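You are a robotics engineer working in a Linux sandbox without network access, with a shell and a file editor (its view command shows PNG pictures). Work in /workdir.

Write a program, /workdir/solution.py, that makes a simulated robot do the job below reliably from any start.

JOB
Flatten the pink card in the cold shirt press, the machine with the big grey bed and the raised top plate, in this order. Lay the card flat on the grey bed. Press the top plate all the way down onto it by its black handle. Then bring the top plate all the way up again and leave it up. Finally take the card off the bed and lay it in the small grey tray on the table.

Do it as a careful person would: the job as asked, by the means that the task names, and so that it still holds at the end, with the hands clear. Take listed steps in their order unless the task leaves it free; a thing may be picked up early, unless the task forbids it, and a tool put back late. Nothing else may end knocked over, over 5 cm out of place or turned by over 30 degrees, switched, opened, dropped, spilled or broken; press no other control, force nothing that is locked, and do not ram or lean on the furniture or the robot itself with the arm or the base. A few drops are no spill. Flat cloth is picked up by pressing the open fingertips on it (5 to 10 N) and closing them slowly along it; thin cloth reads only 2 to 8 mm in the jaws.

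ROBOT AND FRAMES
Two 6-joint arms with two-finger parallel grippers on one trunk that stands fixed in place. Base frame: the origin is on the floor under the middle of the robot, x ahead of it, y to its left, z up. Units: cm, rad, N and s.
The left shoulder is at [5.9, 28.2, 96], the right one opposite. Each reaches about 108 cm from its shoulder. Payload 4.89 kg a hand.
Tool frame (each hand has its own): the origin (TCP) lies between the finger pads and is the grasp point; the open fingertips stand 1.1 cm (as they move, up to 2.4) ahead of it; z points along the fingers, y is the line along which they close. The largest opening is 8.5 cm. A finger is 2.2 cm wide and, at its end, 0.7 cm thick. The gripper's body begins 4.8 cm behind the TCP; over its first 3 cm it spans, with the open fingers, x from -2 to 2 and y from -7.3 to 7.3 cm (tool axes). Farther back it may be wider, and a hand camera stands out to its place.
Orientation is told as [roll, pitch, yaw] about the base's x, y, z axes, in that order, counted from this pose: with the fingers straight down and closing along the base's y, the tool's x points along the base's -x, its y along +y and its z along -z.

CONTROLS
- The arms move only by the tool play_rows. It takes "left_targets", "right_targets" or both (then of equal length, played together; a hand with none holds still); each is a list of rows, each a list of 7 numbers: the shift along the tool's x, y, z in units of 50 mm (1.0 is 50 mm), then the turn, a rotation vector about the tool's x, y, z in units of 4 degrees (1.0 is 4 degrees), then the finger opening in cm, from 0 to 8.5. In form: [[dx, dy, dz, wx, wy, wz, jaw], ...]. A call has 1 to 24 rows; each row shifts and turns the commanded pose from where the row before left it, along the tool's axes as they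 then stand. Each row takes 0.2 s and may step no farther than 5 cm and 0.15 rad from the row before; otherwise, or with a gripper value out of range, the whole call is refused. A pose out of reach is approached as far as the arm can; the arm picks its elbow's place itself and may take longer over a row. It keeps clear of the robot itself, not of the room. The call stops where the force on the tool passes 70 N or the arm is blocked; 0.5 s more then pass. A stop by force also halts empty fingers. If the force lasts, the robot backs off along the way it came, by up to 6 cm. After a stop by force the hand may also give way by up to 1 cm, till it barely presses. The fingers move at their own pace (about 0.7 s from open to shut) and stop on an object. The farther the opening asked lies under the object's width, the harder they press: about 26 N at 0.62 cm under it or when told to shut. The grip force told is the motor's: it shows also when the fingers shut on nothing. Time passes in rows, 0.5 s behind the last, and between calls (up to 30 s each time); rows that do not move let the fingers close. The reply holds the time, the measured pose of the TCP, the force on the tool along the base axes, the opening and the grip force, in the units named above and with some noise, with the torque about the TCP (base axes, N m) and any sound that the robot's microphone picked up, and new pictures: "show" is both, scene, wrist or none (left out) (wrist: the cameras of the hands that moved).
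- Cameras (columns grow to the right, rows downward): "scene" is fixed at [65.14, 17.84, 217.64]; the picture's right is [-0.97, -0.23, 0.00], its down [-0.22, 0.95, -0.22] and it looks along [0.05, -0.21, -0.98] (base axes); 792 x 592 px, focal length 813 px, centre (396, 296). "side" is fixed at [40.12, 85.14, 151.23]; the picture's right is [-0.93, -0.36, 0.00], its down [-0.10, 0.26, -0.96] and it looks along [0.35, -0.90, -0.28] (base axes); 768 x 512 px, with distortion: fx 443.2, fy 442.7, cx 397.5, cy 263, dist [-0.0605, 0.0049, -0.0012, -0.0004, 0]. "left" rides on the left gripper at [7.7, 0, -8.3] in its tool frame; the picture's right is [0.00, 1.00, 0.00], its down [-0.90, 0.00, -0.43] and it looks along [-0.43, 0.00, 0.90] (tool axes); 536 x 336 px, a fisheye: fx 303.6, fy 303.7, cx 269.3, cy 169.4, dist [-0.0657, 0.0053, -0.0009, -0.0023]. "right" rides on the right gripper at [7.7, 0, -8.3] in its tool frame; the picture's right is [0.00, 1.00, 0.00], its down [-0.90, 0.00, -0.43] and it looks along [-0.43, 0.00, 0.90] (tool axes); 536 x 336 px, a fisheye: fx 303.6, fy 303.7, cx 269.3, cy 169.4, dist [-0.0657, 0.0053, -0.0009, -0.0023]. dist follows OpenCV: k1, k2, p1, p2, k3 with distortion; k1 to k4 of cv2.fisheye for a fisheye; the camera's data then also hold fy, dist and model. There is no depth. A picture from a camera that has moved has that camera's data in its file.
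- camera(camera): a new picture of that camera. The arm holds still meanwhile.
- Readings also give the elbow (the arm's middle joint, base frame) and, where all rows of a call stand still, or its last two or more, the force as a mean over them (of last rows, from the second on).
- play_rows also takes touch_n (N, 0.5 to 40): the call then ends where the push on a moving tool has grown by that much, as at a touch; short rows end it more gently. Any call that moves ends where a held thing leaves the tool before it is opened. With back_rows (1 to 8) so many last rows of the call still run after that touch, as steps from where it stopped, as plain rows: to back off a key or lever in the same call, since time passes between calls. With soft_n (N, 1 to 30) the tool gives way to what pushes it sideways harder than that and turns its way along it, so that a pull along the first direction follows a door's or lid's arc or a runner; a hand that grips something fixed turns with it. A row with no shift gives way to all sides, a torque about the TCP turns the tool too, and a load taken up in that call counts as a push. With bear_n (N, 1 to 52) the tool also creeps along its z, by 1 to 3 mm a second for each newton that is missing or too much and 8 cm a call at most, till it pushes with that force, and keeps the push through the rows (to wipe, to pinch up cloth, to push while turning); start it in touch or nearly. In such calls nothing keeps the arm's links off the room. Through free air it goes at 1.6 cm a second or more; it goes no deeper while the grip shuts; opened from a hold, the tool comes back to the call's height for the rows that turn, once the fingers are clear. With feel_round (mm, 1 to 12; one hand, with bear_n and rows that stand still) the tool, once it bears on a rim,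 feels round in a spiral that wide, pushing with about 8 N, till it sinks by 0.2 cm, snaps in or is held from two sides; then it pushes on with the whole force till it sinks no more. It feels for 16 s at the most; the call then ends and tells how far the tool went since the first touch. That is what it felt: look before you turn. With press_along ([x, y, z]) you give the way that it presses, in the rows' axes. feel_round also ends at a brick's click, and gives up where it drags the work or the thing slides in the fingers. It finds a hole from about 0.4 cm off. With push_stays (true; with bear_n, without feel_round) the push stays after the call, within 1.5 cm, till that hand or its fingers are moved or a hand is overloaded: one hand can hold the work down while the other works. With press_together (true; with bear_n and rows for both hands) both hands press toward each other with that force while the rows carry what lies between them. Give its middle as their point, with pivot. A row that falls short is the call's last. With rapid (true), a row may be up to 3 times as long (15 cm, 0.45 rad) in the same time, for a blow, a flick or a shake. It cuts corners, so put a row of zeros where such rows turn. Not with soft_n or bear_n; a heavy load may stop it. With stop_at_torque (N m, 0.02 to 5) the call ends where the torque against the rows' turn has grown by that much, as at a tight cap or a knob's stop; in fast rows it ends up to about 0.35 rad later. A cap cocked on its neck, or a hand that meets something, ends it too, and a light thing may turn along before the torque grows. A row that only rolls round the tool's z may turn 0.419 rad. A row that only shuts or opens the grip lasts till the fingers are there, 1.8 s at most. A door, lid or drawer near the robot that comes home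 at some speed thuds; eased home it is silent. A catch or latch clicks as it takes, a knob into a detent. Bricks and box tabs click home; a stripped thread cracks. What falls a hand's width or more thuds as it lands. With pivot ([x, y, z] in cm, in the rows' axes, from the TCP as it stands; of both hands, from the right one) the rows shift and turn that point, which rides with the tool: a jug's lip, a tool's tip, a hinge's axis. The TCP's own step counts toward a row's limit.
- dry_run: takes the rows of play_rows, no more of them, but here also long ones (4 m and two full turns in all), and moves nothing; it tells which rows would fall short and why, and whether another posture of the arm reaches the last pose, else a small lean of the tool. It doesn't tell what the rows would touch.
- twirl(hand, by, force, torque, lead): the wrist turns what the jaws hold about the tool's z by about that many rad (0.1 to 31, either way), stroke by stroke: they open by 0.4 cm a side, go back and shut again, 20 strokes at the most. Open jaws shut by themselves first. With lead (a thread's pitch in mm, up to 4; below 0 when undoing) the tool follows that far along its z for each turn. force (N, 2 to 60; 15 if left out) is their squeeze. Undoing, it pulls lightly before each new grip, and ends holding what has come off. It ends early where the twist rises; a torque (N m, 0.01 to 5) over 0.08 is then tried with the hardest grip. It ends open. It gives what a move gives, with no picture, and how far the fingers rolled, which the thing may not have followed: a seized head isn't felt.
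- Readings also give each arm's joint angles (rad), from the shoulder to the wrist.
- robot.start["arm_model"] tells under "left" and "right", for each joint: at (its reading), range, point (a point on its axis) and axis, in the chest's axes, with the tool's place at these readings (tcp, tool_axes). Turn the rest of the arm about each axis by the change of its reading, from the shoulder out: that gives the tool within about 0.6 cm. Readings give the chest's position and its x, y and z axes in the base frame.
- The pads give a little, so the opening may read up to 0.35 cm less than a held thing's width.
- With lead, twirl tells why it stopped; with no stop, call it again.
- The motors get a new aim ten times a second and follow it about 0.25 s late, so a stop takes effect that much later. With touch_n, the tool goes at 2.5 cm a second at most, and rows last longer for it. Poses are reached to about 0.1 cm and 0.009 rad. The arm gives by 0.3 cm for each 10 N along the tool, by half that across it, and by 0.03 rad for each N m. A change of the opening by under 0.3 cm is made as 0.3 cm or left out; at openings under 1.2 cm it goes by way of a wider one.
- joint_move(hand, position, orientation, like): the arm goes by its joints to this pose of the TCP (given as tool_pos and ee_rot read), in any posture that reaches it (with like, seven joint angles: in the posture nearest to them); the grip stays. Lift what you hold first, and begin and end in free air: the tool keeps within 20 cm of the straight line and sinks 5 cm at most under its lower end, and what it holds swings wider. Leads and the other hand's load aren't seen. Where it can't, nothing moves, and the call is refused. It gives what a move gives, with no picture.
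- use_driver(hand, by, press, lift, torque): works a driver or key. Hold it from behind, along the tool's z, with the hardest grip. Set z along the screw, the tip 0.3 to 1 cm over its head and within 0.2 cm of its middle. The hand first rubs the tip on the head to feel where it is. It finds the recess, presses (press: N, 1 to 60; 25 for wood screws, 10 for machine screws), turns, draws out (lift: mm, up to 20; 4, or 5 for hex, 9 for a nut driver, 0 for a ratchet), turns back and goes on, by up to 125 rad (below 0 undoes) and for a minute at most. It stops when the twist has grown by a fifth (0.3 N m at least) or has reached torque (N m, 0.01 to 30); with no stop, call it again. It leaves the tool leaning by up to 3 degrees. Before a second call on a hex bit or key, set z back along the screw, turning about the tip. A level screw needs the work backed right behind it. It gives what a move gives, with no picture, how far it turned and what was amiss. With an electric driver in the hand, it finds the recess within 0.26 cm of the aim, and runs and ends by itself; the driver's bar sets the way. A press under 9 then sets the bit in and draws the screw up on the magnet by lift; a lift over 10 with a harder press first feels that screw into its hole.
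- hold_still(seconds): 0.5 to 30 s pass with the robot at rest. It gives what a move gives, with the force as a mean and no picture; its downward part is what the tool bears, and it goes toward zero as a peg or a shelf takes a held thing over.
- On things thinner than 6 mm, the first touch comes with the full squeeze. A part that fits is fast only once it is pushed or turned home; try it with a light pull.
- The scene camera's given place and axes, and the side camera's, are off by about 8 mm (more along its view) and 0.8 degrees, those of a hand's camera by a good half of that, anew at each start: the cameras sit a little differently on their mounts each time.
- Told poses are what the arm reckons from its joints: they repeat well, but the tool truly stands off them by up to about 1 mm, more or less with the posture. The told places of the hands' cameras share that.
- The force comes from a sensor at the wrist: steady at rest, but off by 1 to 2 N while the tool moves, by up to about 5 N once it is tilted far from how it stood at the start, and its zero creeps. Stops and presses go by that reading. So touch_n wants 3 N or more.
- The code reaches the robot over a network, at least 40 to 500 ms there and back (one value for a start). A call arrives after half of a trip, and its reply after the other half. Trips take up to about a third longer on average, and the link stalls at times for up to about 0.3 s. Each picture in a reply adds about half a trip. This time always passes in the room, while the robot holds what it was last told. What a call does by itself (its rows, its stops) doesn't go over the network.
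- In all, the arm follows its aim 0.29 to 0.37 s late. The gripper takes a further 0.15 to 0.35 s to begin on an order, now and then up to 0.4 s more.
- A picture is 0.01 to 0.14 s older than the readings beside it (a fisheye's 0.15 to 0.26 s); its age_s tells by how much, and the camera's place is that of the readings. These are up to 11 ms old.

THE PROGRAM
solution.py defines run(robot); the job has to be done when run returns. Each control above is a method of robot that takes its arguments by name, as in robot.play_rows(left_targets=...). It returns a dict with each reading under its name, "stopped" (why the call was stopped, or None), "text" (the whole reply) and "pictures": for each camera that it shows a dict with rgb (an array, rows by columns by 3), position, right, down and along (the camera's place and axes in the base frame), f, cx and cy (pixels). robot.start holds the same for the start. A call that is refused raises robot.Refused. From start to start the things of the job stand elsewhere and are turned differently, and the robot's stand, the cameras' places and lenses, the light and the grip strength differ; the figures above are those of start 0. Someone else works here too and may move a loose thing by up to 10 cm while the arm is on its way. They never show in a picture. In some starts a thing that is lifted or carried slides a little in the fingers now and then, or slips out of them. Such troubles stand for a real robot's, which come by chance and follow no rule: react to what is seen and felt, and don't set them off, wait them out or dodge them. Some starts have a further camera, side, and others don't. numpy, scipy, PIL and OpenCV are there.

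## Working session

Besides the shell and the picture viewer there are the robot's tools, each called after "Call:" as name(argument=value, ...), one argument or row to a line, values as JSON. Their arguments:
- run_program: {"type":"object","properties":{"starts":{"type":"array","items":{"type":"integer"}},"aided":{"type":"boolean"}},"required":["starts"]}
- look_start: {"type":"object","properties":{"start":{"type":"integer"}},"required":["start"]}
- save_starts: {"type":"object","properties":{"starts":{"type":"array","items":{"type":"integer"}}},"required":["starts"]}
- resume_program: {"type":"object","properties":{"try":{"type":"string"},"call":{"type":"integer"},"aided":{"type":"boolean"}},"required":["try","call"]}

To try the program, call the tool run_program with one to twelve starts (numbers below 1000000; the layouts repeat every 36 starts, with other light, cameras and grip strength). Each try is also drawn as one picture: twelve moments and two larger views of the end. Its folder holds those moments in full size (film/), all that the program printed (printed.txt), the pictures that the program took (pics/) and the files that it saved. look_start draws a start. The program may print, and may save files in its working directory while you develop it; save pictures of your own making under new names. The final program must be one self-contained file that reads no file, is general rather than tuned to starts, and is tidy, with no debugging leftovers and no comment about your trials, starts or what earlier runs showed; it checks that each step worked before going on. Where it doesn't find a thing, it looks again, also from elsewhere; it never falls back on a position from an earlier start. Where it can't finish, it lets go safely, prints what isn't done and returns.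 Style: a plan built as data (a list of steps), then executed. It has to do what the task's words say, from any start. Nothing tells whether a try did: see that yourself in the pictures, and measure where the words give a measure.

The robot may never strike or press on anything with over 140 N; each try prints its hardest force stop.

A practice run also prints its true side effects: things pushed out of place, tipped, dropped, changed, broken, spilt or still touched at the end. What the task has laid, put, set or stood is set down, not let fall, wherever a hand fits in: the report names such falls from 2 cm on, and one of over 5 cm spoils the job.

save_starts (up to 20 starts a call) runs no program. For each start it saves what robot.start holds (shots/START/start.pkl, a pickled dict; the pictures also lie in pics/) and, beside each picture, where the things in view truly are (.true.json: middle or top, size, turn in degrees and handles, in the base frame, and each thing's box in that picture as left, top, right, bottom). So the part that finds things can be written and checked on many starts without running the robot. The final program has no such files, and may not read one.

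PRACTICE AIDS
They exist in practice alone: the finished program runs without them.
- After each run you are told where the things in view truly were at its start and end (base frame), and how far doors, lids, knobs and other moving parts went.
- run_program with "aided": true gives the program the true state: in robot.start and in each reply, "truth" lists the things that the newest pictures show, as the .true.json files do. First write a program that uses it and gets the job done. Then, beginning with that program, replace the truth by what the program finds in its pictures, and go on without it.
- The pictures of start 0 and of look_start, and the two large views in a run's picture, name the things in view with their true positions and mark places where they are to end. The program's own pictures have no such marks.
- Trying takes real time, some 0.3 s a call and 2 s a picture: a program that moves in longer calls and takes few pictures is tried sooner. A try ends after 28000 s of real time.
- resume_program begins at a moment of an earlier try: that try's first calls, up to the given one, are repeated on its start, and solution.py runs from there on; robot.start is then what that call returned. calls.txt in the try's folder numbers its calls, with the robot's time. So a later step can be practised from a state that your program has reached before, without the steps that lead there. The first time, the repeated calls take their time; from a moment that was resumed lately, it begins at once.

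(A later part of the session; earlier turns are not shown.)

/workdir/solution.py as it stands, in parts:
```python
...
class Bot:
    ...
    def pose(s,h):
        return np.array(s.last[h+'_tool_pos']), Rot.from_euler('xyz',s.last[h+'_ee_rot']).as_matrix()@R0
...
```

View /workdir/dev/m1.png

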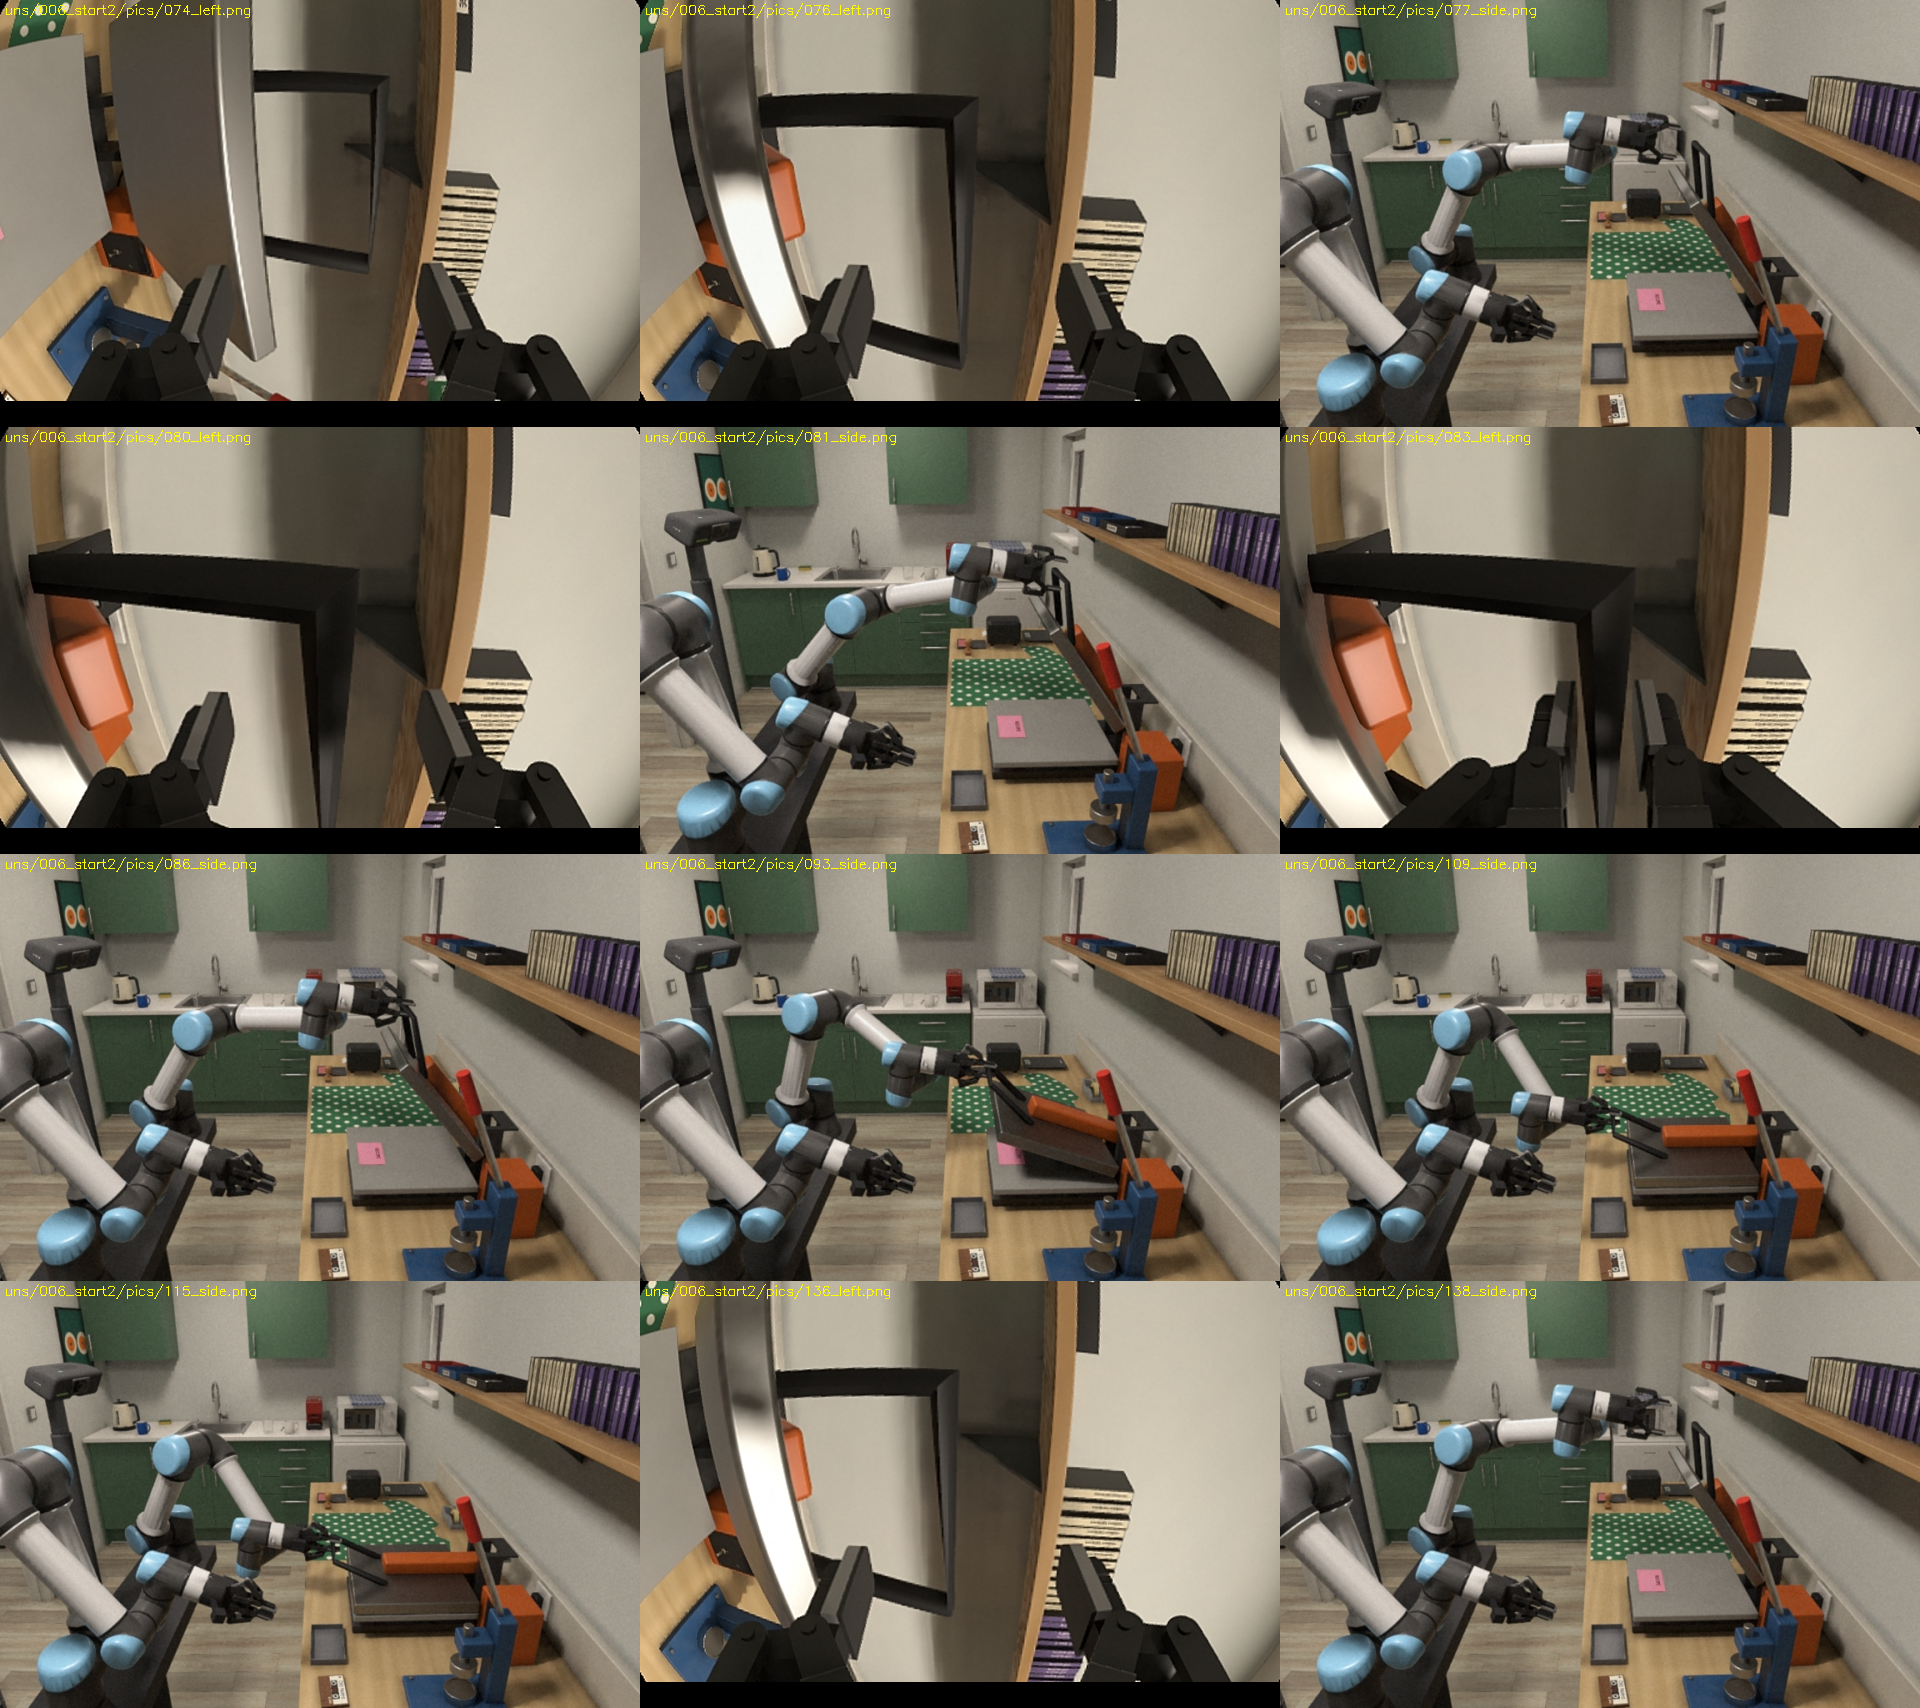

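```bash
cd /workdir; cat > dev/exp5.py <<'E'
import numpy as np, cv2, pickle
from scipy.spatial.transform import Rotation as Rot
np.set_printoptions(precision=2, suppress=True, linewidth=200)
def T(p=(0,0,0),yaw=0,pitch=0,roll=0):
    M=np.eye(4); M[:3,:3]=Rot.from_euler('xyz',[roll,pitch,yaw],degrees=True).as_matrix(); M[:3,3]=p; return M
DOWN=np.diag([-1.,1,-1,1])
def level(pitch,side): return T(pitch=pitch-90)@T(yaw=-90*side)@DOWN
LOG=[]; TRUTH={}; HANDS=[]; N=[0]
def take(r):
    N[0]+=1
    for h in HANDS: h.read(r)
    for t in r.get('truth') or []: TRUTH[t['name']+('/top' if 'top' in t else '')]=t
class Hand:
    def __init__(s,robot,name):
        s.robot,s.name=robot,name; s.read(robot.start); s.aim=s.pose.copy(); s.jaw=8.5; HANDS.append(s)
    def read(s,r):
        if s.name+'_tool_pos' not in r: return
        s.pose=np.eye(4); s.pose[:3,:3]=Rot.from_euler('xyz',r[s.name+'_ee_rot']).as_matrix()@DOWN[:3,:3]; s.pose[:3,3]=r[s.name+'_tool_pos']
        s.force=np.array(r.get(s.name+'_mean force',r[s.name+'_wrist_force'])); s.gap=r[s.name+'_finger_gap']; s.grip=r[s.name+'_gripper_force']; s.q=r[s.name+'_joint angles']
    def move(s,*poses,step=3,turn=0.12,jaw=None,rest=0,tag='',**kw):
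        if jaw is not None: s.jaw=jaw
        path=[s.aim]
        for g in poses:
            a=path[-1]; rv=Rot.from_matrix(a[:3,:3].T@g[:3,:3]).as_rotvec()
            n=max(1,int(np.ceil(max(np.linalg.norm(g[:3,3]-a[:3,3])/step,np.linalg.norm(rv)/turn))))
            for k in np.arange(1,n+1)/n:
                M=np.eye(4); M[:3,:3]=a[:3,:3]@Rot.from_rotvec(rv*k).as_matrix(); M[:3,3]=a[:3,3]+k*(g[:3,3]-a[:3,3]); path.append(M)
        path+=[path[-1]]*rest
        rows=[]
        for a,g in zip(path,path[1:]):
            D=np.linalg.inv(a)@g; rows.append([float(v) for v in (*D[:3,3]/5,*Rot.from_matrix(D[:3,:3]).as_rotvec(degrees=True)/4,s.jaw)])
        for i in range(0,len(rows),24):
            r=s.robot.play_rows(**{s.name+'_targets':rows[i:i+24]},**kw); take(r)
            s.aim=path[min(i+24,len(rows))].copy()
            if 'bear_n' in kw: s.aim[2,3]=s.pose[2,3]-0.03*kw['bear_n']
            extra=[l for l in r['text'].split('\n') if not l.startswith(('time','left','right','chest','stopped'))]
            if extra: print('     |',extra)
            if r['stopped']:
                if 'touch_n' in kw and 'changed by as much' in r['stopped']:
                    d=path[-1][:3,3]-path[0][:3,3]; d/=np.linalg.norm(d); s.aim[:3,3]+=d*(d@(s.pose[:3,3]-s.aim[:3,3]))
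                else: s.aim=s.pose.copy()
                break
        e=np.linalg.inv(s.aim)@s.pose
        st=r['stopped'] or ''
        print(f"#{N[0]} {tag:9s} t={r['time']:.1f} {s.name[0]} p={s.pose[:3,3]} e={s.pose[:3,3]-s.aim[:3,3]} re={np.degrees(Rot.from_matrix(e[:3,:3]).magnitude()):.2f} F={s.force} gap={s.gap} g={s.grip} {'touch' if 'changed by as much' in st else st}")
        return r['stopped']
def run(robot):
    try: job(robot)
    finally: pickle.dump(LOG,open('views.pkl','wb'))
def job(robot):
    L,R=Hand(robot,'left'),Hand(robot,'right'); take(robot.start); N[0]=0
    def look(tag,c='left'):
        r=robot.camera(camera=c); take(r); k=TRUTH['tape log card']; t=TRUTH['blank badge tray']
        LOG.append(dict(tag=tag,cam=c,pic=r['pictures'][c],truth=dict(TRUTH),left=L.pose.copy(),right=R.pose.copy(),lgap=L.gap,rgap=R.gap))
        print(f"#{N[0]} look {tag} card",k['centre'],k['yaw'],k['tilt'],'tray',t['centre'],t['yaw'],'platen',TRUTH['shirt press platen']['now'])
    def card():
        k=TRUTH['tape log card']; return np.array(k['centre']),(k['yaw']+180)%180-90
    bed=np.array(TRUTH['shirt press bed/top']['top'])-[17,0,0]; table=bed-[14,0,9]
    c,yaw=card()
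    R.move(T((44,-32,104))@level(25,-1),tag='park',jaw=3)
    L.move(T(c+[3,0,30])@DOWN,tag='survey'); look('survey0')
    L.move(T(c+[2,2,16],yaw=-85)@DOWN); look('survey1')
    L.move(T(c+[-4,0,14],pitch=-25)@DOWN); look('survey2')
    L.move(T(c+[2,-2,16],yaw=85)@DOWN); look('survey3')
    L.move(T(c+[-2,0,14])@DOWN); look('survey4')
    def to_edge(top,drag):
        c,yaw=card()
        if drag:
            x=min(max(c[0],top[0]+3),top[0]+9)
            L.move(T((x,c[1],top[2]+8))@DOWN,jaw=3); L.move(T((x,c[1],top[2]+4.2))@DOWN,tag='hover'); look('hover_drag')
            c2,_=card()
            if np.linalg.norm(c2-c)>0.5:
                print('!!! MOVED',c,c2); L.move(T((x,c[1],top[2]+14))@DOWN); L.move(T(c2+[-2,0,14])@DOWN); look('again'); return to_edge(top,drag)
            L.move(T((x,c[1],top[2]+1))@DOWN,step=0.4,touch_n=3,tag='touch')
            L.move(rest=3,bear_n=6)
            L.move(T((top[0]+4.8-c[0],top[1]+1-c[1],0))@L.aim,step=0.7,bear_n=6,tag='drag')
            L.move(T((0,0,2))@L.aim); L.move(T((0,0,4))@L.aim,jaw=8.5,rest=2); look('dragged'); c,yaw=card()
        sgn=1 if yaw<0 else -1
        if abs(yaw)<8: sgn=-1
        g=yaw+90*sgn
        L.move(T(c+[0,0,6],yaw=g)@DOWN,jaw=8.5); L.move(T(c+[0,0,2.8],yaw=g)@DOWN,tag='hover'); look('hover_cage')
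        L.move(T(c+[0,0,0],yaw=g)@DOWN,step=0.4,touch_n=3,tag='touch')
        L.move(rest=2,bear_n=4)
        p=L.aim[:3,3]
        if abs(yaw)>3: L.move(T(p,yaw=90*sgn-np.sign(yaw)*16)@DOWN,turn=0.08,bear_n=4,tag='cage'); p=L.aim[:3,3]
        L.move(T(p,yaw=90*sgn)@DOWN,T((top[0]+1.1-0.45,p[1],p[2]),yaw=90*sgn)@DOWN,step=0.4,turn=0.08,bear_n=4,tag='push')
        L.move(T((0.4,0,0))@L.aim,T((0.4,0,3))@L.aim,step=1,tag='up')
        L.move(T((top[0]+4,p[1]+4*-sgn,top[2]+18),yaw=90*sgn)@DOWN); look('at_edge')
        L.move(T((top[0]+5,p[1]+7,top[2]+24),yaw=-90)@DOWN)
    def pick(top):
        c,yaw=card(); H=level(0,-1)
        R.move(T((min(top[0]-10,50),c[1]-6,top[2]+8))@level(10,-1),T((top[0]-7,c[1],top[2]+0.15))@H,jaw=3,tag='pregrip'); look('pregrip')
        c,yaw=card()
        R.move(T((top[0]-2.85,c[1],top[2]+0.15))@H,step=0.6,touch_n=5,tag='in')
        R.move(jaw=0,rest=1,tag='close'); look('gripped')
        return np.linalg.inv(R.pose)@T(c,yaw=yaw)
    def tilted(far): return T(far,pitch=25)@T((-3.8,0,0.12))
    to_edge(table,True)
    held=pick(table); inv=np.linalg.inv
    c,_=card()
    if R.move(T((0,0,1.5))@R.aim,tilted((table[0]+8,c[1],table[2]+2))@inv(held),tilted((table[0]+10,c[1],bed[2]+2))@inv(held),step=2,tag='lift'): look('lost'); look('lost','scene'); return
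    look('lifted')
    L.move(T(bed+[2,11,22],yaw=-90)@DOWN)
    if R.move(tilted(bed+[12,0,1.5])@inv(held),step=2,tag='carry'): look('lost'); look('lost','scene'); return
    look('over_bed')
    R.move(tilted(bed+[12,0,-1])@inv(held),step=0.3,touch_n=3,tag='down'); look('down_bed')
    R.move(jaw=1.4,rest=1,tag='open')
    R.move(R.aim@T((0,0,-3.5)),step=0.5,tag='out')
    R.move(R.aim@T((0,0,-12)),T((44,-32,104))@level(25,-1),tag='park')
    L.move(T(bed+[5,4,16],yaw=-90)@DOWN); look('on_bed')
    L.move(T(bed+[5,0,16])@DOWN); look('on_bed2')
    pl=TRUTH['shirt press platen']; piv=np.array(pl['pivot']); h0=np.array(pl['handles'][0])+[0,4,0]
    H=level(12,1); S=T(h0+[-19,-2,7])@level(20,1)
    L.move(T(bed+[-10,4,28],yaw=-90,roll=0)@DOWN,S,jaw=6,tag='standoff'); look('handle0')
    L.move(T(h0)@H@T((0,0,-7))); look('handle1')
    L.move(T(h0)@H,step=0.8,touch_n=6,tag='in'); F0=L.force
    L.move(jaw=0,rest=1,tag='close'); look('handle2')
    def at(a): return T((T(piv,pitch=a-55)@np.r_[h0-piv,1])[:3])@H
    def arc(a,b,tag,n=1):
        s=L.move(*[at(x) for x in np.linspace(a,b,n+1)[1:]],rest=2,tag=tag)
        d=L.pose[:3,3]-piv; ang=np.arctan2(d[2],-d[0]); F=L.force-F0
        print('       angle %.2f radius %.2f Ft %.1f Fr %.1f'%(np.degrees(ang)-61.25+55,np.hypot(d[0],d[2]),F[0]*np.sin(ang)+F[2]*np.cos(ang),-F[0]*np.cos(ang)+F[2]*np.sin(ang))); return s
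    arc(55,28,'arc',13); arc(28,2,'arc',13)
    for a in (1,0.3,-0.2,-0.6): arc(a,a,'arc%.1f'%a)
    look('shut')
    arc(-0.6,3,'arc',6); arc(3,28,'arc',13); arc(28,53,'arc',13)
    for a in (54.5,55.3,55.8,56.3): arc(a,a,'arc%.1f'%a)
    arc(55,55,'relax')
    L.move(jaw=6,rest=1,tag='open'); L.move(L.aim@T((0,0,-7))); look('handle3'); L.move(S); look('handle4')
    L.move(T(bed+[-10,4,28],yaw=-90)@DOWN,T(bed+[5,4,16],yaw=-90)@DOWN,jaw=8.5); look('on_bed3')
    to_edge(bed,False)
    held=pick(bed)
    t=np.array(TRUTH['blank badge tray/top']['top'])
    L.move(T((t[0],t[1]+6,t[2]+26),yaw=-90)@DOWN); look('tray0')
    t=np.array(TRUTH['blank badge tray/top']['top']); c,_=card()
    if R.move(T((0,0,1.5))@R.aim,T((-8,0,1.5))@R.aim,tilted((bed[0]-3,c[1],table[2]+4.5))@inv(held),tilted(t+[0.6,0,3.2])@inv(held),step=2,tag='carry'): look('lost'); look('lost','scene'); return
    L.move(T((t[0],t[1]+4,t[2]+20),yaw=-90)@DOWN); look('over_tray')
    t=np.array(TRUTH['blank badge tray/top']['top']); k=TRUTH['tape log card']
    dy=np.array(k['centre'])-(R.pose@held)[:3,3]; print('slid',dy)
    R.move(tilted(t+[3.4,0,2.5])@inv(held),tilted(t+[3.4,0,0.5])@inv(held),tilted(t+[3.9,0,0.4])@inv(held),step=0.6,tag='into')
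    look('into_tray')
    R.move(tilted(t+[3.9,0,-0.6])@inv(held),step=0.2,touch_n=3,tag='down'); look('down_tray')
    R.move(jaw=1.4,rest=1,tag='open'); look('open_tray')
    R.move(R.aim@T((0,0,-3.5)),step=0.5,tag='out')
    R.move(R.aim@T((0,0,-12)),T((44,-32,104))@level(25,-1),tag='park'); look('in_tray'); look('end','scene')
E
cp dev/exp5.py solution.py
```

```text
(no output)
```

Call:
run_program(
  starts=[6],
  aided=true,
)

```text
start 6: the program ran to its end; ended at 200 s after 110 calls; force stops 1, the hardest at 86 N; side effects: none; picture: runs/007_start6/film.png
truly, at the start (base frame, cm): tape log card middle [61.2, 10.7, 86.1], turned 172.0 degrees; shirt press bed top [87.0, 4.0, 95.0], turned -90.0 degrees; shirt press platen middle [95.1, 4.0, 117.4], turned to 55.0 degrees (shut 0.0, open 55.0); blank badge tray top [63.0, -15.0, 86.3], turned -90.0 degrees; old notes cassette middle [64.0, -32.0, 86.4], turned -85.0 degrees; blank badge tray middle [63.0, -15.0, 87.0], turned -90.0 degrees; badge press lever middle [92.5, -36.0, 126.8], turned to -0.0 degrees (shut 0.0, open 60.0); scrap tape reel middle [66.0, -49.0, 86.5], turned 15.0 degrees
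truly, at the end (base frame, cm): tape log card middle [60.1, 6.0, 86.1], turned 90.0 degrees; shirt press bed top [87.0, 4.0, 95.0], turned -90.0 degrees; shirt press platen middle [95.0, 4.0, 117.3], turned to 54.5 degrees (shut 0.0, open 55.0); blank badge tray top [63.0, -15.0, 86.3], turned -90.0 degrees; blank badge tray middle [63.0, -15.0, 87.0], turned -90.0 degrees; old notes cassette middle [64.0, -32.0, 86.4], turned -85.0 degrees; scrap tape reel middle [66.0, -49.0, 86.5], turned 15.0 degrees; badge press ram middle [93.0, -36.0, 98.8], slid to 0.0 (shut 0.0, open 5.2); badge press lever middle [92.5, -36.0, 126.8], turned to -0.0 degrees (shut 0.0, open 60.0); shirt press switch middle [103.9, -20.0, 92.5], turned to -0.0 degrees (shut 0.0, open 50.0)
truly, parts that move: shirt press platen turns from 0 (shut) to 55 (open) degrees: 55 at the start, 0 to 55 on the way, 54.5 at the end; badge press lever turns from 0 (shut) to 60 (open) degrees: -0 at the start, -0 to -0 on the way, -0 at the end; bulk eraser switch turns from 0 (shut) to 50 (open) degrees: -0 at the start, -0 to -0 on the way, -0 at the end; shirt press switch turns from 0 (shut) to 50 (open) degrees: -0 at the start, -0 to -0 on the way, -0 at the end; badge press ram slides from 0 (shut) to 52 (open) mm: 0 at the start, 0 to 0 on the way, 0 at the end
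] gap=0.0 g=35.6 
#95 look gripped card [60.1, 6.0, 86.1] 90.0 0 tray [63.0, -15.0, 87.0] -90.0 platen 54.5
     | ['hardest press of base, trunk or arm so far: 75 N', 'stops so far: 2, the hardest at 86 N']
#96           t=179.6 l p=[ 63.05  -8.97 112.23] e=[ 0.05  0.03 -0.07] re=0.26 F=[-0.6 -1.3 -0.6] gap=8.47 g=0.0 
#97 look tray0 card [60.1, 6.0, 86.1] 90.0 0 tray [63.0, -15.0, 87.0] -90.0 platen 54.5
     | ['hardest press of base, trunk or arm so far: 75 N', 'stops so far: 2, the hardest at 86 N']
#98 carry     t=185.8 r p=[ 69.27 -14.51  98.88] e=[-0.05 -0.08 -0.07] re=0.15 F=[0.7 0.3 0.6] gap=0.0 g=36.5 
     | ['hardest press of base, trunk or arm so far: 75 N', 'stops so far: 2, the hardest at 86 N']
#99           t=187.2 l p=[ 62.94 -10.72 107.06] e=[-0.06  0.28  0.76] re=0.90 F=[-2.7 10.5 18.2] gap=8.55 g=0.0 
#100 look over_tray card [60.1, 6.0, 86.1] 90.0 0 tray [63.0, -15.0, 87.0] -90.0 platen 54.5
slid [-0.54 21.54 -4.08]
     | ['hardest press of base, trunk or arm so far: 75 N', 'stops so far: 2, the hardest at 86 N']
#101 into      t=188.9 r p=[ 70.05 -14.72  98.28] e=[-2.57 -0.29  2.13] re=2.90 F=[ -1.4  -9.8 -13.4] gap=0.0 g=35.9 
#102 look into_tray card [60.1, 6.0, 86.1] 90.0 0 tray [63.0, -15.0, 87.0] -90.0 platen 54.5
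     | ['hardest press of base, trunk or arm so far: 75 N', 'stops so far: 2, the hardest at 86 N']
#103 down      t=191.1 r p=[ 70.04 -14.67  98.05] e=[-2.58 -0.24  2.9 ] re=2.69 F=[ -1.8  -9.8 -10.6] gap=0.0 g=36.2 
#104 look down_tray card [60.1, 6.0, 86.1] 90.0 0 tray [63.0, -15.0, 87.0] -90.0 platen 54.5
     | ['hardest press of base, trunk or arm so far: 75 N', 'stops so far: 2, the hardest at 86 N']
#105 open      t=192.9 r p=[ 70.11 -14.69  98.06] e=[-2.51 -0.26  2.91] re=2.88 F=[ -2.02  -9.44 -10.61] gap=1.41 g=0.1 
#106 look open_tray card [60.1, 6.0, 86.1] 90.0 0 tray [63.0, -15.0, 87.0] -90.0 platen 54.5
     | ['hardest press of base, trunk or arm so far: 75 N', 'stops so far: 2, the hardest at 86 N']
#107 out       t=195.9 r p=[ 67.01 -14.47  99.59] e=[-2.52 -0.27  2.81] re=2.12 F=[ -1.5 -10.5 -12.4] gap=1.41 g=0.0 
     | ['hardest press of base, trunk or arm so far: 75 N', 'stops so far: 2, the hardest at 86 N']
#108 park      t=199.4 r p=[ 42.68 -30.52 107.2 ] e=[-1.32  1.48  3.2 ] re=0.67 F=[-0.1  0.3  0.3] gap=1.41 g=0.0 
#109 look in_tray card [60.1, 6.0, 86.1] 90.0 0 tray [63.0, -15.0, 87.0] -90.0 platen 54.5
#110 look end card [60.1, 6.0, 86.1] 90.0 0 tray [63.0, -15.0, 87.0] -90.0 platen 54.5
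```

```bash
cd /workdir; D=$(ls -d runs/* | tail -1); ls $D; cat $D/printed.txt | cut -c1-170 | sed 's/ \+/ /g' | head -118
```

```text
calls.txt
film
film.png
pics
printed.txt
solution.py
views.pkl
#1 park t=4.0 r p=[ 44.32 -31.86 104.87] e=[0.32 0.14 0.87] re=4.99 F=[0.8 0. 0.6] gap=3.04 g=0.0 
#2 survey t=6.5 l p=[ 64.19 10.63 116.03] e=[-0.01 -0.07 -0.07] re=0.21 F=[ 0.1 -0.3 -0.7] gap=8.51 g=0.0 
#3 look survey0 card [61.2, 10.7, 86.1] 172.0 0 tray [63.0, -15.0, 87.0] -90.0 platen 55.0
#4 t=10.4 l p=[ 63.17 12.63 102.08] e=[-0.03 -0.07 -0.02] re=0.24 F=[ 1.1 -0.1 -0.1] gap=8.51 g=0.0 
#5 look survey1 card [61.2, 10.7, 86.1] 172.0 0 tray [63.0, -15.0, 87.0] -90.0 platen 55.0
#6 t=14.2 l p=[ 57.15 10.63 100.06] e=[-0.05 -0.07 -0.04] re=0.15 F=[ 0.9 -0.6 -0.9] gap=8.51 g=0.0 
#7 look survey2 card [61.2, 10.7, 86.1] 172.0 0 tray [63.0, -15.0, 87.0] -90.0 platen 55.0
#8 t=18.0 l p=[ 63.17 8.67 102.04] e=[-0.03 -0.03 -0.06] re=0.12 F=[ 0.3 1. -1. ] gap=8.51 g=0.0 
#9 look survey3 card [61.2, 10.7, 86.1] 172.0 0 tray [63.0, -15.0, 87.0] -90.0 platen 55.0
#10 t=21.9 l p=[ 59.21 10.61 100.07] e=[ 0.01 -0.09 -0.03] re=0.24 F=[ 0.3 0.2 -0.1] gap=8.51 g=0.0 
#11 look survey4 card [61.2, 10.7, 86.1] 172.0 0 tray [63.0, -15.0, 87.0] -90.0 platen 55.0
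#12 t=24.4 l p=[61.17 10.64 94. ] e=[-0.03 -0.06 0. ] re=0.11 F=[-0.1 0.7 0.4] gap=2.96 g=0.0 
#13 hover t=25.6 l p=[61.11 10.66 90.15] e=[-0.09 -0.04 -0.05] re=0.23 F=[ 0.2 0. -0.3] gap=2.96 g=0.2 
#14 look hover_drag card [61.2, 10.7, 86.1] 172.0 0 tray [63.0, -15.0, 87.0] -90.0 platen 55.0
#15 touch t=28.1 l p=[61.15 10.65 88.6 ] e=[-0.05 -0.05 0. ] re=0.11 F=[-0.3 0.1 0. ] gap=2.96 g=0.1 touch
#16 t=29.6 l p=[61.16 10.65 88.57] e=[-0.04 -0.05 0.18] re=0.11 F=[-1.49 0.39 5.64] gap=2.96 g=0.2 
#17 drag t=32.2 l p=[60.86 5.04 88.55] e=[0.06 0.04 0.18] re=0.17 F=[0.8 3.1 6.5] gap=3.0 g=1.0 
#18 t=33.3 l p=[60.79 5.03 90.34] e=[-0.01 0.03 -0.03] re=0.11 F=[ 0.3 -0.1 0. ] gap=2.96 g=0.1 
#19 t=35.0 l p=[60.81 5.02 94.34] e=[ 0.01 0.02 -0.03] re=0.16 F=[-0.06 0.08 -0.74] gap=8.51 g=0.0 
#20 look dragged card [60.9, 6.3, 86.1] 172.0 0 tray [63.0, -15.0, 87.0] -90.0 platen 55.0
#21 t=36.6 l p=[60.91 6.3 92.07] e=[ 0.01 0. -0.03] re=0.21 F=[ 0.2 0.8 -0.5] gap=8.51 g=0.1 
#22 hover t=37.9 l p=[60.91 6.26 88.87] e=[ 0.01 -0.04 -0.03] re=0.12 F=[ 0.1 -0.2 -0.3] gap=8.51 g=0.2 
#23 look hover_cage card [60.9, 6.3, 86.1] 172.0 0 tray [63.0, -15.0, 87.0] -90.0 platen 55.0
#24 touch t=40.4 l p=[60.89 6.24 87.07] e=[-0.01 -0.06 0. ] re=0.02 F=[0.3 0. 1.1] gap=8.51 g=0.1 touch
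#25 t=41.7 l p=[60.89 6.23 87.07] e=[-0.01 -0.07 0.12] re=0.12 F=[-0.26 0.44 3.25] gap=8.51 g=0.5 
#26 cage t=47.0 l p=[60.91 6.25 87.07] e=[ 0.01 -0.05 0.12] re=0.40 F=[0.9 0.2 3.1] gap=8.51 g=0.5 
#27 push t=50.8 l p=[56.73 6.26 87.04] e=[ 0.08 -0.04 0.12] re=0.52 F=[2.9 0.6 4.1] gap=8.51 g=0.4 
#28 up t=52.5 l p=[57.05 6.27 89.88] e=[ 0. -0.03 -0.04] re=0.01 F=[ 0.2 -0.3 0. ] gap=8.51 g=0.2 
#29 t=54.4 l p=[ 59.98 10.31 103.98] e=[-0.02 0.01 -0.02] re=0.12 F=[-0.5 -0.3 -0.7] gap=8.51 g=0.0 
#30 look at_edge card [57.2, 6.2, 86.1] 90.0 0 tray [63.0, -15.0, 87.0] -90.0 platen 55.0
#31 t=56.2 l p=[ 60.89 13.3 110. ] e=[-0.11 0. 0. ] re=0.12 F=[-0.2 -0.3 -0.2] gap=8.51 g=0.1 
#32 pregrip t=60.4 r p=[51.19 6.55 88.25] e=[2.19 0.35 2.1 ] re=5.08 F=[ 0.1 -0.1 0.4] gap=3.04 g=0.1 
#33 look pregrip card [57.2, 6.2, 86.2] 90.0 5 tray [63.0, -15.0, 87.0] -90.0 platen 55.0
#34 in t=63.0 r p=[53.52 6.45 88.18] e=[0. 0.25 2.03] re=5.00 F=[-2. 0.7 1.8] gap=3.04 g=0.0 touch
#35 close t=64.6 r p=[53.51 6.45 88.17] e=[-0.01 0.25 2.02] re=5.00 F=[-0.26 0.4 0.69] gap=0.0 g=31.3 
#36 look gripped card [57.7, 5.9, 86.1] 87.0 0 tray [63.0, -15.0, 87.0] -90.0 platen 55.0
#37 lift t=68.0 r p=[ 60.71 5.25 103.79] e=[ 0.61 -0.9 1.73] re=5.18 F=[ 0.4 -0.3 -0.1] gap=0.0 g=31.4 
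#38 look lifted card [57.7, 5.9, 86.1] 87.0 0 tray [63.0, -15.0, 87.0] -90.0 platen 55.0
#39 t=70.3 l p=[ 71.85 14.96 116.92] e=[-0.15 -0.04 -0.08] re=0.12 F=[-0.5 0. -0.4] gap=8.51 g=0.0 
#40 carry t=73.0 r p=[ 76.55 2.34 102.64] e=[ 0.45 -1.91 1.08] re=5.27 F=[0.1 0. 0.2] gap=0.0 g=31.6 
#41 look over_bed card [57.7, 5.9, 86.1] 87.0 0 tray [63.0, -15.0, 87.0] -90.0 platen 55.0
#42 down t=76.0 r p=[ 76.44 2.47 100.12] e=[ 0.34 -1.78 1.06] re=5.15 F=[ 0.3 -0.1 1.3] gap=0.0 g=31.4 
#43 look down_bed card [57.7, 5.9, 86.1] 87.0 0 tray [63.0, -15.0, 87.0] -90.0 platen 55.0
#44 open t=78.0 r p=[ 76.44 2.47 100.13] e=[ 0.34 -1.78 1.07] re=5.15 F=[0.44 0.08 1.03] gap=1.41 g=0.1 
#45 out t=80.2 r p=[ 73.36 2.81 101.79] e=[ 0.36 -1.66 1.12] re=5.15 F=[ 1.1 -0.1 0.3] gap=1.41 g=0.0 
#46 park t=85.0 r p=[ 42.85 -30.43 105.03] e=[-1.15 1.57 1.03] re=5.29 F=[0.1 0.1 0.3] gap=1.41 g=0.0 
#47 t=86.7 l p=[ 74.85 7.93 110.96] e=[-0.15 -0.07 -0.04] re=0.12 F=[-0.7 0.3 0. ] gap=8.51 g=0.0 
#48 look on_bed card [57.7, 5.9, 86.1] 87.0 0 tray [63.0, -15.0, 87.0] -90.0 platen 55.0
#49 t=90.7 l p=[ 74.88 3.97 110.93] e=[-0.12 -0.03 -0.07] re=0.31 F=[-0.1 0.6 0.1] gap=8.51 g=0.1 
#50 look on_bed2 card [57.7, 5.9, 86.1] 87.0 0 tray [63.0, -15.0, 87.0] -90.0 platen 55.0
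#52 standoff t=97.8 l p=[ 69.38 6.03 148.09] e=[-0.12 0.03 -0.01] re=0.14 F=[ 1. -1.4 1. ] gap=6.04 g=0.0 
#53 look handle0 card [57.7, 5.9, 86.1] 87.0 0 tray [63.0, -15.0, 87.0] -90.0 platen 55.0
#54 t=100.1 l p=[ 81.52 8.02 142.55] e=[-0.13 0.02 -0.01] re=0.23 F=[ 0.5 -1.6 1.1] gap=6.04 g=0.2 
#55 look handle1 card [57.7, 5.9, 86.1] 87.0 0 tray [63.0, -15.0, 87.0] -90.0 platen 55.0
#56 in t=104.1 l p=[ 88.41 8. 141.08] e=[-0.09 0. -0.02] re=0.23 F=[ 1.6 -1.5 1.2] gap=6.04 g=0.2 
#57 close t=106.0 l p=[ 88.38 8.01 141.14] e=[-0.12 0.01 0.04] re=0.24 F=[ 2.04 -1.74 2.31] gap=2.17 g=44.7 
#58 look handle2 card [57.7, 5.9, 86.1] 87.0 0 tray [63.0, -15.0, 87.0] -90.0 platen 55.0
#59 arc t=110.2 l p=[ 72.4 8. 127. ] e=[-0.29 0. 0.26] re=0.96 F=[-2.11 -1.67 7.18] gap=2.17 g=45.1 
 angle 28.06 radius 46.13 Ft 2.8 Fr 6.4
#60 arc t=114.1 l p=[ 65.05 7.98 107.67] e=[-0.18 -0.02 0.11] re=0.85 F=[ 0.41 -2.56 4.31] gap=2.17 g=45.1 
 angle 2.10 radius 45.94 Ft 2.9 Fr 1.6
 | ['heard: click']
#61 arc1.0 t=115.6 l p=[ 64.87 8. 106.05] e=[-0.26 0. -0.72] re=0.60 F=[ -5.33 -0.57 -11.88] gap=2.17 g=44.5 
 angle 0.07 radius 45.91 Ft -13.8 Fr 5.4
#62 arc0.3 t=117.1 l p=[ 64.87 8. 106.04] e=[-0.19 0. -0.18] re=0.25 F=[-0.13 -1.46 -0.38] gap=2.17 g=44.9 
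 angle 0.05 radius 45.91 Ft -1.8 Fr 1.5
#63 arc-0.2 t=118.7 l p=[ 64.87 8. 106.03] e=[-0.15 0. 0.21] re=0.14 F=[ 1.42 -1.65 3.27] gap=2.17 g=44.6 
 angle 0.04 radius 45.91 Ft 2.0 Fr 0.4
#64 arc-0.6 t=120.2 l p=[ 64.88 8. 106.03] e=[-0.1 0. 0.53] re=0.41 F=[ 2.7 -1.83 11.73] gap=2.17 g=44.4 
 angle 0.04 radius 45.90 Ft 10.6 Fr 0.1
#65 look shut card [57.7, 5.9, 86.1] 87.0 0 tray [63.0, -15.0, 87.0] -90.0 platen -0.0
#66 arc t=123.0 l p=[ 64.94 7.99 106.17] e=[-0.42 -0.01 -2.18] re=1.59 F=[-14.3 2.16 -45.61] gap=2.17 g=44.4 
 angle 0.22 radius 45.85 Ft -48.3 Fr 10.5
#67 arc t=126.8 l p=[ 72.08 8. 125.82] e=[-0.61 0. -0.92] re=1.30 F=[-19.09 1.88 -16.87] gap=2.17 g=45.0 
 angle 26.61 radius 45.74 Ft -26.4 Fr 7.6
#68 arc t=130.7 l p=[ 86.6 8. 139.64] e=[-0.51 0. -0.67] re=0.90 F=[-18.52 2.94 -11.93] gap=2.13 g=45.1 
 angle 52.01 radius 45.43 Ft -24.0 Fr -0.6
#69 arc54.5 t=132.2 l p=[ 87.58 8.01 140.23] e=[-0.57 0.01 -0.68] re=0.90 F=[-19.19 2.37 -11.81] gap=2.13 g=45.0 
 angle 53.45 radius 45.43 Ft -24.5 Fr -0.7
#70 arc55.3 t=133.7 l p=[ 88.17 8. 140.54] e=[-0.54 0. -0.67] re=0.90 F=[-19.78 3.7 -12.25] gap=2.13 g=44.7 
 angle 54.29 radius 45.41 Ft -25.2 Fr -1.2
#71 arc55.8 t=135.2 l p=[ 88.54 8. 140.76] e=[-0.52 0. -0.64] re=0.90 F=[-19.13 4.23 -12.79] gap=2.17 g=44.7 
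 angle 54.84 radius 45.42 Ft -24.9 Fr -2.2
#72 arc56.3 t=136.7 l p=[ 88.9 8.02 140.95] e=[-0.52 0.02 -0.64] re=0.80 F=[-19.15 3.96 -12.08] gap=2.17 g=44.5 
 angle 55.35 radius 45.42 Ft -24.6 Fr -1.8
#73 relax t=138.1 l p=[ 88.73 8.01 140.86] e=[ 0.23 0.01 -0.24] re=0.32 F=[ 8.43 -2.33 0.66] gap=2.13 g=44.4 
 angle 55.11 radius 45.42 Ft 5.7 Fr -3.7
#74 open t=140.6 l p=[ 88.72 8.01 140.85] e=[ 0.22 0.01 -0.25] re=0.11 F=[ 0.81 -1.22 0.3 ] gap=6.0 g=0.0 
#75 t=142.1 l p=[ 81.62 8.05 142.5 ] e=[-0.03 0.05 -0.06] re=0.11 F=[ 1.1 -1.3 0.7] gap=6.0 g=0.1 
#76 look handle3 card [57.7, 5.9, 86.1] 87.0 0 tray [63.0, -15.0, 87.0] -90.0 platen 54.5
#77 t=144.3 l p=[ 69.44 5.96 148.11] e=[-0.06 -0.04 0.01] re=0.23 F=[ 0.9 -1.3 0.7] gap=6.0 g=0.0 
#78 look handle4 card [57.7, 5.9, 86.1] 87.0 0 tray [63.0, -15.0, 87.0] -90.0 platen 54.5
#79 t=149.2 l p=[ 74.88 8.01 111. ] e=[-0.12 0.01 0. ] re=0.30 F=[-0.9 -0.4 -0.5] gap=8.47 g=0.0 
#80 look on_bed3 card [57.7, 5.9, 86.1] 87.0 0 tray [63.0, -15.0, 87.0] -90.0 platen 54.5
#81 t=152.2 l p=[57.5 5.92 92.19] e=[-0.2 0.02 0.09] re=0.32 F=[-0.1 0.2 -0.3] gap=8.47 g=0.1 
#82 hover t=153.6 l p=[57.6 5.9 88.92] e=[-0.1 0. 0.02] re=0.29 F=[ 0.4 0. -0.5] gap=8.47 g=0.1 
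#83 look hover_cage card [57.7, 5.9, 86.1] 87.0 0 tray [63.0, -15.0, 87.0] -90.0 platen 54.5
#84 touch t=156.0 l p=[57.6 5.91 87.1 ] e=[-0.1 0.01 0. ] re=0.18 F=[ 0.2 -0.9 0.1] gap=8.47 g=1.2 touch
#85 t=157.3 l p=[57.66 5.9 87.01] e=[-0.04 0. 0.12] re=0.34 F=[-0.2 -0.11 3.42] gap=8.55 g=2.5 
 | ['stops so far: 1, the hardest at 86 N']
#86 push t=161.1 l p=[60.28 5.86 86.79] e=[0. 0. 0.] re=0.00 F=[-5.9 -0.6 2.7] gap=8.63 g=5.4 stopped in row 16 (left hand): the force on the tool passed its limit
 | ['stops so far: 1, the hardest at 86 N']
#87 up t=162.7 l p=[60.88 5.86 89.63] e=[0. 0. 0.] re=0.00 F=[ 0.2 -0.4 -0.3] gap=8.47 g=0.2 stopped in row 4 (left hand): the held thing left the tool; the comma
 | ['stops so far: 1, the hardest at 86 N']
#88 t=165.6 l p=[ 73.96 9.97 112.95] e=[-0.04 0.07 -0.05] re=0.23 F=[-0.4 -0.5 -0.2] gap=8.47 g=0.1 
#89 look at_edge card [60.1, 6.0, 86.1] 90.0 0 tray [63.0, -15.0, 87.0] -90.0 platen 54.5
 | ['stops so far: 1, the hardest at 86 N']
#90 t=167.3 l p=[ 74.92 12.96 118.95] e=[-0.08 0.06 -0.05] re=0.20 F=[-0.6 -0.6 -0.2] gap=8.47 g=0.0 
 | ['stops so far: 1, the hardest at 86 N']
#91 pregrip t=171.6 r p=[64.1 6.45 96.88] e=[1.1 0.45 1.73] re=5.53 F=[-0.5 1. 0.8] gap=3.0 g=0.0 
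#92 look pregrip card [60.1, 6.0, 86.1] 90.0 0 tray [63.0, -15.0, 87.0] -90.0 platen 54.5
 | ['the right forearm leant on something, up to 75 N', 'hardest press of base, trunk or arm so far: 75 N', 'stops so far: 2, the hardest at 86 N']
#93 in t=174.9 r p=[65.1 6.55 96.96] e=[0. 0. 0.] re=0.00 F=[0.5 0.9 0.1] gap=3.0 g=0.0 stopped in row 6 (right hand): the arm was blocked (forearm on something 
 | ['hardest press of base, trunk or arm so far: 75 N', 'stops so far: 2, the hardest at 86 N']
#94 close t=176.6 r p=[65.09 6.57 96.96] e=[-0.01 0.02 0. ] re=0.00 F=[0.54 0.71 0.26] gap=0.0 g=35.6 
#95 look gripped card [60.1, 6.0, 86.1] 90.0 0 tray [63.0, -15.0, 87.0] -90.0 platen 54.5
 | ['hardest press of base, trunk or arm so far: 75 N', 'stops so far: 2, the hardest at 86 N']
#96 t=179.6 l p=[ 63.05 -8.97 112.23] e=[ 0.05 0.03 -0.07] re=0.26 F=[-0.6 -1.3 -0.6] gap=8.47 g=0.0 
```

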